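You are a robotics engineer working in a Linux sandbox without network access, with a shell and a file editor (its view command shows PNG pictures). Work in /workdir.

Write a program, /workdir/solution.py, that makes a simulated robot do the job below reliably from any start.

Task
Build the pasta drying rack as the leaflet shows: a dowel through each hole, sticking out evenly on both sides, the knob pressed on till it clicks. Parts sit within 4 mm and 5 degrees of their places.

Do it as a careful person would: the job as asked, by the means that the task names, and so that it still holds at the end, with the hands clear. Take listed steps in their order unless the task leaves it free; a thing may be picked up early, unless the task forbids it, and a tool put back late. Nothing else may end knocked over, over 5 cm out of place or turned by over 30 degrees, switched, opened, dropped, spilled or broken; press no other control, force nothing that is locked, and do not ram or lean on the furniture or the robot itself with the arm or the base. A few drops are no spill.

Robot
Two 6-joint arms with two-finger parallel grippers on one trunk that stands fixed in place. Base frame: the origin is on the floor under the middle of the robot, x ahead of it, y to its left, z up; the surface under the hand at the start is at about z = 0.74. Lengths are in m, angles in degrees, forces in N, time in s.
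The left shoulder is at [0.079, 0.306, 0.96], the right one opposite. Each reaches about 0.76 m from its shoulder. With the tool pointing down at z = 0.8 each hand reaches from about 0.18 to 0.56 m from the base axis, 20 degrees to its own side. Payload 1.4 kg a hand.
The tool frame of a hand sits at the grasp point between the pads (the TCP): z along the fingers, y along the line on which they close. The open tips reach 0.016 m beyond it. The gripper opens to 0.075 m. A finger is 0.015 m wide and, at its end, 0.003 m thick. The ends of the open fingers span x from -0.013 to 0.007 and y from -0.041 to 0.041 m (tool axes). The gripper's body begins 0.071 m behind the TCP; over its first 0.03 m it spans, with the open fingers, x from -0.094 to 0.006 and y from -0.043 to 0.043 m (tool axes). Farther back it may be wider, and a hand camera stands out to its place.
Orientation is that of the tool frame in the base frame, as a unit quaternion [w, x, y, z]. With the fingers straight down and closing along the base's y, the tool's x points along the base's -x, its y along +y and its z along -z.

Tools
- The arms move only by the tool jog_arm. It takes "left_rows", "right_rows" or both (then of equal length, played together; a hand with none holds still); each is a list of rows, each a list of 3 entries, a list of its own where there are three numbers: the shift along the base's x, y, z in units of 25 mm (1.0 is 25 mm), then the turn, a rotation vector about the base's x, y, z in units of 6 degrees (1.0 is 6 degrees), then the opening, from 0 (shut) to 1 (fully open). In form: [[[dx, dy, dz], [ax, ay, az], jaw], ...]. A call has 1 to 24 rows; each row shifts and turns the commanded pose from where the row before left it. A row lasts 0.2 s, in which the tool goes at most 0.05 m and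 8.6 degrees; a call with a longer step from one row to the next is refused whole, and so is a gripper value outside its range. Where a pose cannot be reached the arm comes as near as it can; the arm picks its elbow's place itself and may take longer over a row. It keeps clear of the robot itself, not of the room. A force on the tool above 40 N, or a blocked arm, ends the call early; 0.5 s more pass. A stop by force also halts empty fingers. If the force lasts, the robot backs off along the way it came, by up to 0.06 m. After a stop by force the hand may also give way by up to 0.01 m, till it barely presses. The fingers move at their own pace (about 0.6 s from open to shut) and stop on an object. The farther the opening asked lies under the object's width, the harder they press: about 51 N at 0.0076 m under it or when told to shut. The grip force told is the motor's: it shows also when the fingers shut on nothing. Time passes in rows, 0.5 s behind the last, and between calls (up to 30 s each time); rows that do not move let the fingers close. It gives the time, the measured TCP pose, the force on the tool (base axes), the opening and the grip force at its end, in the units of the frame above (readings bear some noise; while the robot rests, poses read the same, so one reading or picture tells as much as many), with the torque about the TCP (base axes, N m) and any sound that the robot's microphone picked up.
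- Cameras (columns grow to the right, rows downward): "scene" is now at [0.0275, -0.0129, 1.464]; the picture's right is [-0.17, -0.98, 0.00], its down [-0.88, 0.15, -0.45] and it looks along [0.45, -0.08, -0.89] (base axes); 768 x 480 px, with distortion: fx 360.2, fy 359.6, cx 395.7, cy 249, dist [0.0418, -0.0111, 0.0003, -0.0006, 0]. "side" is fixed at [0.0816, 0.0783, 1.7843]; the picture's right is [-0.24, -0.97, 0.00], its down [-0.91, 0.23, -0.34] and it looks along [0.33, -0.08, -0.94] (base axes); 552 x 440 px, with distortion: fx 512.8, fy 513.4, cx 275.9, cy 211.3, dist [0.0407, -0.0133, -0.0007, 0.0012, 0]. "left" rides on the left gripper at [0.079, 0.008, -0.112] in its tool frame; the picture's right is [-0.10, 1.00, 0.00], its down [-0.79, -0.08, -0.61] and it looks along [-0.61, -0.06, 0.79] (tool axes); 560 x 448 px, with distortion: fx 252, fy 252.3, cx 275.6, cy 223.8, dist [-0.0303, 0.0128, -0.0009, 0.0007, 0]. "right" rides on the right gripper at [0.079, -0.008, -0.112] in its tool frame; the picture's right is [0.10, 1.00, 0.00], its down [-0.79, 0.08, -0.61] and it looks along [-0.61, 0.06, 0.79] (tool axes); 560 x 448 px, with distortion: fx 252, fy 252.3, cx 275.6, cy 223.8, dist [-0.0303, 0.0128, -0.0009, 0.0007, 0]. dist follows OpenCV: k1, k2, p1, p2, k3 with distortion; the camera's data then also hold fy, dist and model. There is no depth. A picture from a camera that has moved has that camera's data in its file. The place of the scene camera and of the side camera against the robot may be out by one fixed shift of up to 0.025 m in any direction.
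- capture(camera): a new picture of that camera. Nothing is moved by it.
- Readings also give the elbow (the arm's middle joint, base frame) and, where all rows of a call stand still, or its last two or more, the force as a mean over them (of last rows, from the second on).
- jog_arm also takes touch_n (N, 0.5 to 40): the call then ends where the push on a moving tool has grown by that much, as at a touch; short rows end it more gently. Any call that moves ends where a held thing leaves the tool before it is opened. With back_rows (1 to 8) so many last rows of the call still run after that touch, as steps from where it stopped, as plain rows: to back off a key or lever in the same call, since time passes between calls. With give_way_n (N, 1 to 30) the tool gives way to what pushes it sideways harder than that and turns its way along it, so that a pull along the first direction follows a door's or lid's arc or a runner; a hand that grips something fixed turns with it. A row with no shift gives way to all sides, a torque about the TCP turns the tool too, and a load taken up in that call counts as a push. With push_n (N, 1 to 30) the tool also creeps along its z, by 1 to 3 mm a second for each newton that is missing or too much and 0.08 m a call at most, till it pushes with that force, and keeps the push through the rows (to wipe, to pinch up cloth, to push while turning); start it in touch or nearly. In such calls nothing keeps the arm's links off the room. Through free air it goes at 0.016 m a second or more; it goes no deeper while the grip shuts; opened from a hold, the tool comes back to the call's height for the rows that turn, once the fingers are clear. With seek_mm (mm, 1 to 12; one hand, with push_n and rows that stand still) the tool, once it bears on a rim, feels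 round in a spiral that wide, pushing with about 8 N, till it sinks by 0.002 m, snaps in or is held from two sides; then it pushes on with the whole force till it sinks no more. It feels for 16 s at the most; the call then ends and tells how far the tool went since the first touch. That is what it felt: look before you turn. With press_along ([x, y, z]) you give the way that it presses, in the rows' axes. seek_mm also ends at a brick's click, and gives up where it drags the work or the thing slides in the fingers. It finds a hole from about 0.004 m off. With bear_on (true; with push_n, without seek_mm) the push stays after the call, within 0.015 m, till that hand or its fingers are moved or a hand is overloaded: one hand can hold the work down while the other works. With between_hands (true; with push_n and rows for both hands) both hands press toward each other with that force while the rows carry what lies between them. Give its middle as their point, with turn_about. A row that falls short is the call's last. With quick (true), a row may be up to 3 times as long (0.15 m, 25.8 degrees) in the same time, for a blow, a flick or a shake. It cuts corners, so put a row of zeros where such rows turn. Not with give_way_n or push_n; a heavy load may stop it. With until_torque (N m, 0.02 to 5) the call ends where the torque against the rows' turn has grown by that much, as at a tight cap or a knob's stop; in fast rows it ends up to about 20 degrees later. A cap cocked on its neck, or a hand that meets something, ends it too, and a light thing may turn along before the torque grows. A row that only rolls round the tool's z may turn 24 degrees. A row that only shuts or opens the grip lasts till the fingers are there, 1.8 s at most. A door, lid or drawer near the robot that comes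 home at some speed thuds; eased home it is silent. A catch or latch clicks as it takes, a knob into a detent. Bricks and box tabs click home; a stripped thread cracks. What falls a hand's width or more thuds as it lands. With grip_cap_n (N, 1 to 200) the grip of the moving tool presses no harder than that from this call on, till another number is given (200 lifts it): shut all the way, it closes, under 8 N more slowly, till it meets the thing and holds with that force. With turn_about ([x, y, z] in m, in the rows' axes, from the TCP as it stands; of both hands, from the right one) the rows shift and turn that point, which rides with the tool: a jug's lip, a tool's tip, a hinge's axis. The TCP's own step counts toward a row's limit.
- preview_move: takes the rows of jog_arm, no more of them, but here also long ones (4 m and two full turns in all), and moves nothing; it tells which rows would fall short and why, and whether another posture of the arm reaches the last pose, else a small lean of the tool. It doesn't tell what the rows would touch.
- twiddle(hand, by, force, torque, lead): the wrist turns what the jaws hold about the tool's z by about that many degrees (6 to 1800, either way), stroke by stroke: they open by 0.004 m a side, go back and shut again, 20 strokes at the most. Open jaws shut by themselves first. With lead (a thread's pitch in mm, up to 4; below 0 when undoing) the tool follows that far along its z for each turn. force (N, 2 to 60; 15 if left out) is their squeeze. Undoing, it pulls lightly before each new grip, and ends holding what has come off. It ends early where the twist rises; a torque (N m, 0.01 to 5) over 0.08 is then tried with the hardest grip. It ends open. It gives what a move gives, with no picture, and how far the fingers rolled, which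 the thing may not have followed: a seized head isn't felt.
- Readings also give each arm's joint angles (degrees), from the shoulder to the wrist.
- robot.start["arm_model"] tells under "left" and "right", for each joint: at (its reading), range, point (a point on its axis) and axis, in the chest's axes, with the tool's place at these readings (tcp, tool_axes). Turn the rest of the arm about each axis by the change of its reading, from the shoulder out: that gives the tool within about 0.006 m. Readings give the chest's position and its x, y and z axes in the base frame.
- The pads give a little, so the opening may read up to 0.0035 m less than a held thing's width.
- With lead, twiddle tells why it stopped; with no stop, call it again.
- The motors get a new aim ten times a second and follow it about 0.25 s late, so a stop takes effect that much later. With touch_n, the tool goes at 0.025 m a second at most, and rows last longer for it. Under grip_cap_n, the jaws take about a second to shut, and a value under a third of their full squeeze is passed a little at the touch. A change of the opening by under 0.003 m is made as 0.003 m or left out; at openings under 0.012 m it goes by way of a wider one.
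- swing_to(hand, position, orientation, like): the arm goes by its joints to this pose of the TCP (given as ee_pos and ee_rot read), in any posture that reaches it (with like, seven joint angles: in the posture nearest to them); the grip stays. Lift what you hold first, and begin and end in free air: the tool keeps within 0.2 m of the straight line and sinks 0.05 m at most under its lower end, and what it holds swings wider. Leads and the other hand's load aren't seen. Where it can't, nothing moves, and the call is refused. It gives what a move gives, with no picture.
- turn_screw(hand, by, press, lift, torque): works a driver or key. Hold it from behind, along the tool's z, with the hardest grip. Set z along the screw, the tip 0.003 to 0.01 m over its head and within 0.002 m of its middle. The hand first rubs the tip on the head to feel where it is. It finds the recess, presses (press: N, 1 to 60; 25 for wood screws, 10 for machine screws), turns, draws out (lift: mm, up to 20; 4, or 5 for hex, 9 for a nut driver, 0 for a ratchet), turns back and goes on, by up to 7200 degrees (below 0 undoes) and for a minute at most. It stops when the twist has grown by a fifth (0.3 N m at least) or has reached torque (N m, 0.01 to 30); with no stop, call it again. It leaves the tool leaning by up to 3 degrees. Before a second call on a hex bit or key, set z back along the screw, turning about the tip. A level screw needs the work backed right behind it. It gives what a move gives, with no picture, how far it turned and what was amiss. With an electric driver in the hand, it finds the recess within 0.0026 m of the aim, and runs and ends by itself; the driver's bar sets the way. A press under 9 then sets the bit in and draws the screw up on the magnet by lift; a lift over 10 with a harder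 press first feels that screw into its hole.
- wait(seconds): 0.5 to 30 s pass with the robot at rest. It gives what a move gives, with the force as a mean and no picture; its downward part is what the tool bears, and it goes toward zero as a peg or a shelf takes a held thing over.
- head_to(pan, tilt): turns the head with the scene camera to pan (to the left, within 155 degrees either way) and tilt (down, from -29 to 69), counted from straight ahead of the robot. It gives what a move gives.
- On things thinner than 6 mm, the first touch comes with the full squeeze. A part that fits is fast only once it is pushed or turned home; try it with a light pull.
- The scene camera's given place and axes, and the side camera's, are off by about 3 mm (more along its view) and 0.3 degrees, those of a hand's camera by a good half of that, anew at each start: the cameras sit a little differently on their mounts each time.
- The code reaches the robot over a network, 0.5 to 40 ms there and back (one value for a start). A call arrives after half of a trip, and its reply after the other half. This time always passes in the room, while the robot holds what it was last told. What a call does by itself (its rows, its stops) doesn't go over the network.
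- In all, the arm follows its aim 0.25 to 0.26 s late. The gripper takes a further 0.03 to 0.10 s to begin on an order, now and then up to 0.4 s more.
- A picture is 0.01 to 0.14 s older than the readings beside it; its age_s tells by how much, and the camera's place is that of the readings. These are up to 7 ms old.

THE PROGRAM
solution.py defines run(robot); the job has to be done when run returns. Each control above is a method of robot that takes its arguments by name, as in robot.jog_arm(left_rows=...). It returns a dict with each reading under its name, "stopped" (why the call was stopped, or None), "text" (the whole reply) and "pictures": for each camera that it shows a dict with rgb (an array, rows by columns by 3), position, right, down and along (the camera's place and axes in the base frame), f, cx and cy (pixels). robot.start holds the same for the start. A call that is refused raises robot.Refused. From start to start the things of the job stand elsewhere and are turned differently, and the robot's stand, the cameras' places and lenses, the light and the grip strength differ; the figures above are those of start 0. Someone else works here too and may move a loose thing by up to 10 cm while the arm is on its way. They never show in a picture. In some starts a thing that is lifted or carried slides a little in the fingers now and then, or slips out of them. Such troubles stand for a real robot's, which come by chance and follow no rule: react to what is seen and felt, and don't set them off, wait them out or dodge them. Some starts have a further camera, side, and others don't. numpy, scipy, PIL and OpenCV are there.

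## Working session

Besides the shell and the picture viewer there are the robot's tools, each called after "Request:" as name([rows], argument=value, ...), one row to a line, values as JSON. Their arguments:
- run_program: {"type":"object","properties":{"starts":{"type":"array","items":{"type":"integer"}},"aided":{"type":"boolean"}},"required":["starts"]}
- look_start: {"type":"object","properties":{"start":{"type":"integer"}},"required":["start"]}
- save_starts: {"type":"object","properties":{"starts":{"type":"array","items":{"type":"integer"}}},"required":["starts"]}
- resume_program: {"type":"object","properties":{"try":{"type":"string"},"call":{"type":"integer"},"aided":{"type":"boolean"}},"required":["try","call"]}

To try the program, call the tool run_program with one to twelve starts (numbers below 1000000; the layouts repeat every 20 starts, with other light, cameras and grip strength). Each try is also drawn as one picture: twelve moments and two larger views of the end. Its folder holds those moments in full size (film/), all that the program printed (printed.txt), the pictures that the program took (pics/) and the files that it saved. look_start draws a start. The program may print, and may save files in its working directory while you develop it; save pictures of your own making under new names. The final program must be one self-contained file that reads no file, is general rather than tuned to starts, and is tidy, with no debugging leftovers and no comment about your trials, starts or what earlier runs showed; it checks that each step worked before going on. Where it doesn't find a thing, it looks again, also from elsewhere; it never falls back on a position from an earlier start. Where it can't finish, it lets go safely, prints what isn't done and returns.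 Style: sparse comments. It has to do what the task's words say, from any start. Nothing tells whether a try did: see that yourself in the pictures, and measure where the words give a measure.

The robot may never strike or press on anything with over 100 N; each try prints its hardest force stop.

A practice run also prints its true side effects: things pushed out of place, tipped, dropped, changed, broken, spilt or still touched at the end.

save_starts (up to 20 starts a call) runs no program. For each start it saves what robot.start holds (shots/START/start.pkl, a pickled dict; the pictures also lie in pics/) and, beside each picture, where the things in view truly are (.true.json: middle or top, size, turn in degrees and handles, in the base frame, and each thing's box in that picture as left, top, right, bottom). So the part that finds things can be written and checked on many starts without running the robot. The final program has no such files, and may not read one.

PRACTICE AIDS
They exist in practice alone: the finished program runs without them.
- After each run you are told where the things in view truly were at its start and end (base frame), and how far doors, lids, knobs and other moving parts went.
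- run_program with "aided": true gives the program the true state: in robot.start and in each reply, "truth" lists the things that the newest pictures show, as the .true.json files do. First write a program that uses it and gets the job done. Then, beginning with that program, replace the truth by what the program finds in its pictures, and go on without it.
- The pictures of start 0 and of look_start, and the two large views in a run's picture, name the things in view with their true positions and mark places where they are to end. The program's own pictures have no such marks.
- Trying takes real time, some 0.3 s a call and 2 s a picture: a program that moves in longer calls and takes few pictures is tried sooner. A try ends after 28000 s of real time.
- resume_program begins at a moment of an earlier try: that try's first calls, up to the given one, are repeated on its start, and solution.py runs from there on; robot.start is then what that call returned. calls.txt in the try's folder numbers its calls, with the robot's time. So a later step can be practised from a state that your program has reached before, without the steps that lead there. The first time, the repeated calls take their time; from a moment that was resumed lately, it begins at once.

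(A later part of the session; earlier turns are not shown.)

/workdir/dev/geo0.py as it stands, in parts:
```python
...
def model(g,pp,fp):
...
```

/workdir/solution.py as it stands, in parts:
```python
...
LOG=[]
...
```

```bash
cd /workdir; cat > dev/kin0.py <<'E'
import numpy as np, pickle
from scipy.spatial.transform import Rotation as Rot
np.set_printoptions(precision=4,suppress=True,linewidth=160)
s=pickle.load(open('shots/8/start.pkl','rb'))
def rv(w):
    a=np.linalg.norm(w)
    if a<1e-12: return np.eye(3)
    k=w/a; K=np.array([[0,-k[2],k[1]],[k[2],0,-k[0]],[-k[1],k[0],0]]); return np.eye(3)+np.sin(a)*K+(1-np.cos(a))*K@K
J=[0,1,3,4,5,6]
class Kin:
    def __init__(s,m):
        s.q0=np.radians(m['at'])[J]; s.lim=np.radians(m['range'])[J]; s.p=np.array(m['point'])[J]+[0,0,.96]; a=np.array(m['axis'])[J]; s.a=a/np.linalg.norm(a,axis=1)[:,None]
        s.tcp=np.array(m['tcp'])+[0,0,.96]; u,_,v=np.linalg.svd(np.array(m['tool_axes']).T); s.R=u@v
    def fk(s,q):
        R=np.eye(3); t=np.zeros(3); P=[];A=[]
        for i in range(6):
            P.append(R@s.p[i]+t); A.append(R@s.a[i]); Q=rv(s.a[i]*(q[i]-s.q0[i])); t=t+R@(s.p[i]-Q@s.p[i]); R=R@Q
        return R@s.tcp+t,R@s.R,np.array(P),np.array(A)
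if __name__=='__main__':
    L=pickle.load(open('runs/004_start8/log.pkl','rb'))
    K={h:Kin(s['arm_model'][h]) for h in('left','right')}
    for t,h,r in L:
        if t=='move':
            p,R,_,_=K[h].fk(np.radians(r[h+'_joint angles'])[J]); q=r[h+'_ee_rot']
            print(h,(p-r[h+'_ee_pos'])*1e3,Rot.from_matrix(R@Rot.from_quat(q[1:]+q[:1]).as_matrix().T).as_rotvec(degrees=True))
    for h in K:
        for q in ([0,0,90,0,90,0],[0,0,90,90,90,0]):
            p,R,P,A=K[h].fk(np.radians(q)); print(h,q,p,'\n',R,'\n',np.c_[P,A])
E
python3 dev/kin0.py
```

```text
right [-0.2027  0.0267 -0.004 ] [0.0334 0.0281 0.142 ]
left [0.1329 0.1224 0.0995] [ 0.0163 -0.0899 -0.0237]
left [-0.2769 -0.0307  0.1342] [ 0.0002  0.0059 -0.0103]
left [-0.2736 -0.1177 -0.0897] [0.0141 0.0411 0.0631]
left [-0.0274 -0.1024  0.094 ] [ 0.0401 -0.0072  0.0632]
left [-0.4555  0.5228 -0.4194] [ 0.0698  0.0788 -0.0249]
left [-0.1621  0.1905 -0.2769] [0.0261 0.0365 0.0048]
left [ 0.0141  0.0751 -0.1625] [ 0.0459 -0.0088  0.0054]
left [0.1632 0.1518 0.105 ] [-0.0601 -0.0602 -0.0104]
right [-0.1403  0.0334 -0.1424] [ 0.0342  0.0302 -0.0149]
right [-0.0083 -0.2628 -0.5948] [ 0.017   0.0688 -0.0429]
right [-0.4584 -0.0499 -0.3201] [-0.0443  0.1627 -0.0174]
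right [-0.0229 -0.1664 -0.0028] [-0.08    0.0413 -0.058 ]
right [-0.3038 -0.0481 -0.4593] [-0.0537  0.0308 -0.0517]
right [-0.0317  0.2585  0.0992] [ 0.0465 -0.0271  0.0873]
left [0, 0, 90, 0, 90, 0] [0.5654 0.3001 1.24  ] 
 [[-0.0001 -0.      1.    ]
 [ 0.      1.      0.    ]
 [-1.      0.     -0.0001]] 
 [[ 0.06    0.3     0.9191  0.      0.     -1.    ]
 [ 0.08    0.3     0.96   -0.0001  1.      0.    ]
 [ 0.0801  0.3     1.224  -0.0001  1.     -0.    ]
 [ 0.325   0.3     1.284  -0.0001  1.     -0.    ]
 [ 0.399   0.3001  1.3235  0.      0.      1.    ]
 [ 0.4343  0.3     1.284  -1.     -0.      0.0001]]
left [0, 0, 90, 90, 90, 0] [0.281  0.3001 1.0437] 
 [[-1.     -0.0001 -0.0001]
 [-0.0001  1.     -0.    ]
 [ 0.0001 -0.     -1.    ]] 
 [[ 0.06    0.3     0.9191  0.      0.     -1.    ]
 [ 0.08    0.3     0.96   -0.0001  1.      0.    ]
 [ 0.0801  0.3     1.224  -0.0001  1.     -0.    ]
 [ 0.325   0.3     1.284  -0.0001  1.     -0.    ]
 [ 0.3645  0.3001  1.21    1.      0.0001 -0.    ]
 [ 0.325   0.3     1.1747  0.0001  0.      1.    ]]
right [0, 0, 90, 0, 90, 0] [ 0.5653 -0.2999  1.24  ] 
 [[-0.0001 -0.0001  1.    ]
 [ 0.0001  1.      0.0001]
 [-1.      0.0001 -0.0001]] 
 [[ 0.06   -0.3     0.9191  0.      0.      1.    ]
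 [ 0.08   -0.2999  0.96   -0.0001  1.      0.    ]
 [ 0.0801 -0.2999  1.224  -0.0001  1.     -0.    ]
 [ 0.325  -0.3     1.2839 -0.0001  1.     -0.    ]
 [ 0.399  -0.2999  1.3235 -0.0001 -0.     -1.    ]
 [ 0.4343 -0.3     1.2839  1.      0.0002 -0.0001]]
right [0, 0, 90, 90, 90, 0] [ 0.281  -0.2999  1.0436] 
 [[-1.      0.     -0.0001]
 [ 0.      1.      0.0001]
 [ 0.0001  0.0001 -1.    ]] 
 [[ 0.06   -0.3     0.9191  0.      0.      1.    ]
 [ 0.08   -0.2999  0.96   -0.0001  1.      0.    ]
 [ 0.0801 -0.2999  1.224  -0.0001  1.     -0.    ]
 [ 0.325  -0.3     1.2839 -0.0001  1.     -0.    ]
 [ 0.3646 -0.3     1.2099 -1.     -0.0001  0.0001]
 [ 0.325  -0.3     1.1746 -0.0001  0.0001 -1.    ]]
```

```bash
cd /workdir
cat > dev/lib1.py <<'E'
import numpy as np
import cv2
from scipy.spatial.transform import Rotation

X, Y, Z = np.eye(3)
DOWN = np.diag([-1.0, 1.0, -1.0])
rad, deg, norm = np.radians, np.degrees, np.linalg.norm


def unit(v):
    return v / (norm(v, axis=-1, keepdims=True) + 1e-12)


def skew(v):
    return np.array([[0, -v[2], v[1]], [v[2], 0, -v[0]], [-v[1], v[0], 0]])


def rot(w):
    return cv2.Rodrigues(np.asarray(w, float))[0]


def rotvec(R):
    return Rotation.from_matrix(R).as_rotvec()


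def turn(axis, degrees):
    return rot(np.asarray(axis) * rad(degrees))


def pose(R=None, p=(0, 0, 0)):
    T = np.eye(4)
    T[:3, 3] = p
    if R is not None:
        T[:3, :3] = R
    return T


def inv(T):
    return pose(T[:3, :3].T, -T[:3, :3].T @ T[:3, 3])


def apply(T, P):
    return np.asarray(P) @ T[:3, :3].T + T[:3, 3]


def frame(x, y, z, p):
    u, _, vt = np.linalg.svd(np.c_[x, y, z])
    return pose(u @ vt, p)


def nudge(T, d):
    """T shifted by d[:3] and turned about its own origin by d[3:], both in the parent's axes."""
    return pose(rot(d[3:]) @ T[:3, :3], T[:3, 3] + d[:3])


def gap(A, B):
    """The nudge that takes B to A."""
    return np.r_[A[:3, 3] - B[:3, 3], rotvec(A[:3, :3] @ B[:3, :3].T)]


def wrap(a):
    return (a + np.pi) % (2 * np.pi) - np.pi


class Chain:
    """Kinematics of one arm; its joints are numbered 0 to 5."""

    def __init__(self, model, chest):
        j = [0, 1, 3, 4, 5, 6]
        self.q0, self.limits = rad(model['at'])[j], rad(model['range'])[j]
        self.points = np.array(model['point'])[j] + chest
        self.axes = unit(np.array(model['axis'])[j])
        self.tool = frame(*model['tool_axes'], np.array(model['tcp']) + chest)
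        self.base, self.sign = self.points[0], np.sign(self.axes[0, 2])
        T, P, A = self.forward(rad([0, 0, 90, 0, 90, 0]))
        self.shoulder = P[1] - self.base
        self.upper, self.fore = norm((P[2] - P[1])[::2]), norm((P[3] - P[2])[::2])
        self.crook = np.arctan2(*(P[3] - P[2])[::-2])
        self.link = P[4, 0] - P[3, 0]
        self.wrist = apply(inv(T), P[3] + self.link * X)

    def forward(self, q):
        T, P, A = np.eye(4), [], []
        for p, a, d in zip(self.points, self.axes, q - self.q0):
            P.append(apply(T, p))
            A.append(T[:3, :3] @ a)
            R = rot(a * d)
            T = T @ pose(R, p - R @ p)
        return T @ self.tool, np.array(P), np.array(A)

    def jacobian(self, q):
        T, P, A = self.forward(q)
        return np.c_[np.cross(A, T[:3, 3] - P), A].T

    def inverse(self, T):
        """The joint angles for a tool pose, and how far (degrees) they stay inside their range."""
        w = apply(T, self.wrist) - self.base
        yaw = np.arctan2(w[1], w[0])
        R = rot(-yaw * Z) @ T[:3, :3]
        pitch, lean = np.arctan2(-R[2, 2], R[0, 2]), np.arcsin(np.clip(R[1, 2], -1, 1))
        rest = (rot(pitch * Y) @ rot(lean * Z)).T @ R
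        r = np.hypot(w[0], w[1]) - self.link * np.cos(pitch) - self.shoulder[0]
        h = w[2] + self.link * np.sin(pitch) - self.shoulder[2]
        c = (r * r + h * h - self.upper ** 2 - self.fore ** 2) / (2 * self.upper * self.fore)
        bend = np.arccos(np.clip(c, -1, 1))
        q1 = np.arctan2(r, h) - np.arctan2(self.fore * np.sin(bend), self.upper + self.fore * np.cos(bend))
        q2 = bend + self.crook
        q = np.array([self.sign * yaw, q1, q2, wrap(pitch - q1 - q2 + np.pi / 2),
                      np.pi / 2 - self.sign * lean, self.sign * np.arctan2(rest[1, 0], -rest[2, 0])])
        margin = deg(np.minimum(q - self.limits[:, 0], self.limits[:, 1] - q).min())
        return q, min(margin, (0.97 - c) * 200)
E
cat > dev/t_kin.py <<'E'
exec(open('dev/lib1.py').read())
import pickle
np.set_printoptions(precision=4,suppress=True,linewidth=160)
s=pickle.load(open('shots/8/start.pkl','rb'))
rng=np.random.default_rng(0)
for h in('left','right'):
    c=Chain(s['arm_model'][h],s['chest position']); print(c.shoulder,c.upper,c.fore,deg(c.crook),c.link,c.wrist)
    for k in range(4):
        q=rad(rng.uniform([-60,0,40,-80,20,-110],[60,60,130,80,160,110])); T=c.forward(q)[0]; q2,m=c.inverse(T); print(deg(q2-q),m)
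# plate corners
p=s['pictures']['scene']
for i,uv in ((8,[(50,360),(730,352)]),(0,[(620,305),(700,463),(0,400)]),(4,[(182,282),(607,292),(152,412),(645,430)])):
    p=pickle.load(open(f'shots/{i}/start.pkl','rb'))['pictures']['scene']
    K=np.array([[p['f'],0,p['cx']],[0,p['fy'],p['cy']],[0,0,1]]); n=cv2.undistortPoints(np.array(uv,float)[:,None],K,p['dist'])[:,0]
    d=np.c_[n,np.ones(len(n))]@np.array([p['right'],p['down'],p['along']])
    for z in (.87,.893): print(i,z,(p['position']+d*((z-p['position'][2])/d[:,2:]))[:,:2].ravel())
E
python3 dev/t_kin.py
```

```text
[0.02   0.     0.0409] 0.26401427214717155 0.2522173266359374 13.762319775032857 0.07400766976415352 [-0.044  -0.0001 -0.1663]
[-0.0135 -0.0067  0.0168  0.0072  0.0019  0.0164] 10.651598289217793
[-0.0083 -0.0009  0.0133 -0.0051 -0.0028  0.0009] 8.603337486587096
[-0.0035  0.0249 -0.0383  0.0201 -0.0016  0.003 ] 36.12500260121644
[-0.0013  0.0135 -0.0233  0.0144 -0.0013 -0.0022] 18.67668135674696
[0.02   0.0001 0.0409] 0.26397213867749686 0.25218218788235613 13.755763853075877 0.07399430081776093 [-0.0439 -0.0001 -0.1663]
[-0.0022  0.0122 -0.0194  0.0117  0.0006  0.0019] 11.054645758861641
[ 0.0046  0.0202 -0.0269  0.0101 -0.0035  0.006 ] 37.209275651368266
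[ 0.0043  0.014  -0.0185  0.008  -0.0036  0.0056] 50.9546158005882
[ 0.0021  0.0163 -0.0091  0.0014 -0.0054  0.002 ] 25.554716076324034
8 0.87 [ 0.1648  0.4857  0.1589 -0.4828]
8 0.893 [ 0.1595  0.4669  0.1539 -0.4641]
0 0.87 [ 0.1556 -0.4211 -0.0758 -0.424   0.1801  0.5544]
0 0.893 [ 0.1506 -0.4053 -0.0718 -0.4081  0.1742  0.5325]
4 0.87 [ 0.1609  0.4284  0.1714 -0.404  -0.0638  0.4101 -0.0601 -0.4135]
4 0.893 [ 0.1554  0.4117  0.1654 -0.3881 -0.0606  0.3941 -0.057  -0.3972]
```

```bash
cd /workdir; cat > dev/exp1.py <<'E'

import pickle
def read_pose(r,h):
    q=r[h+'_ee_rot']; return pose(Rotation.from_quat([*q[1:],q[0]]).as_matrix(), r[h+'_ee_pos'])
def run(robot):
    s=robot.start; LOG=[]; st={'r':s}
    K={h:Chain(s['arm_model'][h],s['chest position']) for h in('left','right')}
    CAM={h:inv(read_pose(s,h))@frame(*[s['pictures'][h][k] for k in('right','down','along','position')]) for h in K}
    T={x['name']:x for x in s['truth']}; foot=np.array(T['rack foot']['centre']); leaf=np.array(T['leaflet']['centre'])
    def jog(h,ds,**kw):
        st['r']=robot.jog_arm(**{h+'_rows':[[list(d[:3]/.025),list(deg(d[3:])/6),1.0] for d in ds]},**kw); return st['r']
    def go(h,G):
        A=read_pose(st['r'],h); q0=K[h].inverse(A)[0]; q1=K[h].inverse(G)[0]
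        for n in range(1,80):
            Ts=[A]+[K[h].forward(q0+(q1-q0)*k/n)[0] for k in range(1,n+1)]; ds=[gap(b,a) for a,b in zip(Ts,Ts[1:])]
            if max(norm(d[:3]) for d in ds)<.035 and max(norm(d[3:]) for d in ds)<rad(8): break
        ds+=[np.zeros(6)]
        while ds: r=jog(h,ds[:24]); ds=ds[24:]
        return r
    def shot(h,tag,**kw):
        p=robot.capture(camera=h)['pictures'][h]; r={k:v for k,v in st['r'].items() if k not in('pictures','truth')}; LOG.append(dict(tag=tag,h=h,pic=p,r=r,**kw))
    home={'left':pose(DOWN,[.28,.36,.99]),'right':pose(DOWN,[.28,-.40,.99])}
    for h in K: go(h,home[h])
    LOG.append(dict(tag='scene',h='scene',pic=robot.capture(camera='scene')['pictures']['scene']))
    rng=np.random.default_rng(1)
    for h in K:
        sg=1 if h=='left' else -1
        n=0
        while n<26:
            p=foot+[rng.uniform(-.12,.06),rng.uniform(-.15,.15),rng.uniform(.1,.27)]
            az=np.arctan2(p[1]-.3*sg,p[0]-.06)
            R=rot(az*Z)@turn(Y,-rng.uniform(-5,60))@turn(X,rng.uniform(-30,30))@DOWN@turn(Z,rng.uniform(-100,100))
            G=pose(R,p); q,m=K[h].inverse(G); C=G@CAM[h]
            if m<6 or C[2,3]<.84 or C[0,3]>leaf[0]-.13 or apply(G,[-.09,0,-.09])[0]>leaf[0]-.13: continue
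            c=apply(inv(C),foot); u=c[:2]/c[2]*252+[276,224]
            if c[2]<.1 or not(120<u[0]<440 and 50<u[1]<150): continue
            n+=1; go(h,G); shot(h,'rand',goal=G)
        for G in [pose(turn(Z,-sg*30)@DOWN,foot+[.0,0,.11])]:
            go(h,G); shot(h,'base',goal=G)
            for ax in range(3):
                for d in [.5]*5+[-.5]*5+[1.5,-1.5]:
                    v=np.zeros(6); v[ax]=d*1e-3; jog(h,[v]); shot(h,'step',d=v)
        go(h,home[h])
    pickle.dump(LOG,open('log.pkl','wb'))
E
cat dev/lib1.py dev/exp1.py > solution.py
```

```text
(no output)
```

Request:
run_program(starts=[18], aided=true)

```text
start 18: the program ran to its end; ended at 209 s after 257 calls; force stops 0; side effects: none; picture: runs/005_start18/film.png
truly, at the start (base frame, m): rack foot middle [0.486, -0.009, 0.755], turned -74.0 degrees; rack post middle [0.443, 0.123, 0.754], turned -89.0 degrees; long dowel middle [0.456, 0.332, 0.757], turned 7.0 degrees; long dowel middle [0.461, 0.292, 0.757], turned 7.0 degrees; long dowel middle [0.467, -0.221, 0.757], turned -2.0 degrees; long dowel middle [0.465, -0.261, 0.757], turned -2.0 degrees; long dowel middle [0.465, 0.252, 0.757], turned 7.0 degrees; long dowel middle [0.47, 0.214, 0.757], turned 7.0 degrees; long dowel middle [0.464, -0.301, 0.757], turned -2.0 degrees; long dowel middle [0.462, -0.34, 0.757], turned -2.0 degrees; red knob middle [0.311, -0.118, 0.756], turned 91.0 degrees; dowel rest middle [0.465, -0.281, 0.748], turned -92.0 degrees; dowel rest middle [0.463, 0.273, 0.748], turned -83.0 degrees; leaflet middle [0.725, -0.076, 0.873], turned -91.0 degrees; long peppermint stick middle [0.565, 0.396, 0.758], turned -90.0 degrees; short peppermint stick middle [0.37, 0.512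, 0.769], turned -90.0 degrees
truly, at the end (base frame, m): rack foot middle [0.486, -0.009, 0.755], turned -74.0 degrees; rack post middle [0.443, 0.123, 0.754], turned -89.0 degrees; long dowel middle [0.456, 0.332, 0.757], turned 7.0 degrees; long dowel middle [0.461, 0.292, 0.757], turned 7.0 degrees; long dowel middle [0.467, -0.221, 0.757], turned -2.0 degrees; long dowel middle [0.465, -0.261, 0.757], turned -2.0 degrees; long dowel middle [0.465, 0.252, 0.757], turned 7.0 degrees; long dowel middle [0.47, 0.214, 0.757], turned 7.0 degrees; long dowel middle [0.464, -0.301, 0.757], turned -2.0 degrees; long dowel middle [0.462, -0.34, 0.757], turned -2.0 degrees; red knob middle [0.311, -0.118, 0.756], turned 91.0 degrees; short peppermint stick middle [0.37, 0.512, 0.769], turned -90.0 degrees; gingerbread man middle [0.345, 0.568, 0.778], turned -90.0 degrees; short peppermint stick middle [0.42, 0.512, 0.769], turned -90.0 degrees; fir tree cookie middle [0.395, 0.568, 0.779], turned -90.0 degrees; dowel rest middle [0.463, 0.273, 0.748], turned -83.0 degrees
```

```bash
cd /workdir; cat > dev/col.py <<'E'
import numpy as np, pickle, cv2
W=np.zeros((6*260,10*200,3),np.uint8); k=0
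for c in('scene','left','right'):
  for i in range(20):
    rgb=pickle.load(open(f'shots/{i}/start.pkl','rb'))['pictures'][c]['rgb']
    f=cv2.GaussianBlur(rgb.astype(np.float32),(0,0),.8)
    g=np.abs(cv2.Laplacian(f.mean(2),-1))+np.hypot(cv2.Sobel(f.mean(2),-1,1,0),cv2.Sobel(f.mean(2),-1,0,1))/8
    m=g<6
    if c!='scene': m[240:]=0
    else: m[:,:230]=0; m[:,600:]=0; m[:140]=0; m[340:]=0
    v=f[m]+4; a=np.log(v[:,0]/v[:,1]); b=np.log(v[:,1]/v[:,2])
    x=np.clip((a+.2)*140,0,199).astype(int); y=np.clip(259-(b+.25)*220,0,259).astype(int)
    im=np.full((260,200,3),90,np.uint8); 
    for t in (0,.2,.4,.6,.8): im[:,int((t+.2)*140)]=130; im[int(259-(t+.25)*220)]=130
    im[y,x]=v-4
    cv2.putText(im,f'{c}{i}',(2,12),0,.4,(255,255,0))
    W[k//10*260:k//10*260+260,k%10*200:k%10*200+200]=im; k+=1
cv2.imwrite('v/a.png',W[...,::-1])
E
python3 dev/col.py
```

```text
(no output)
```

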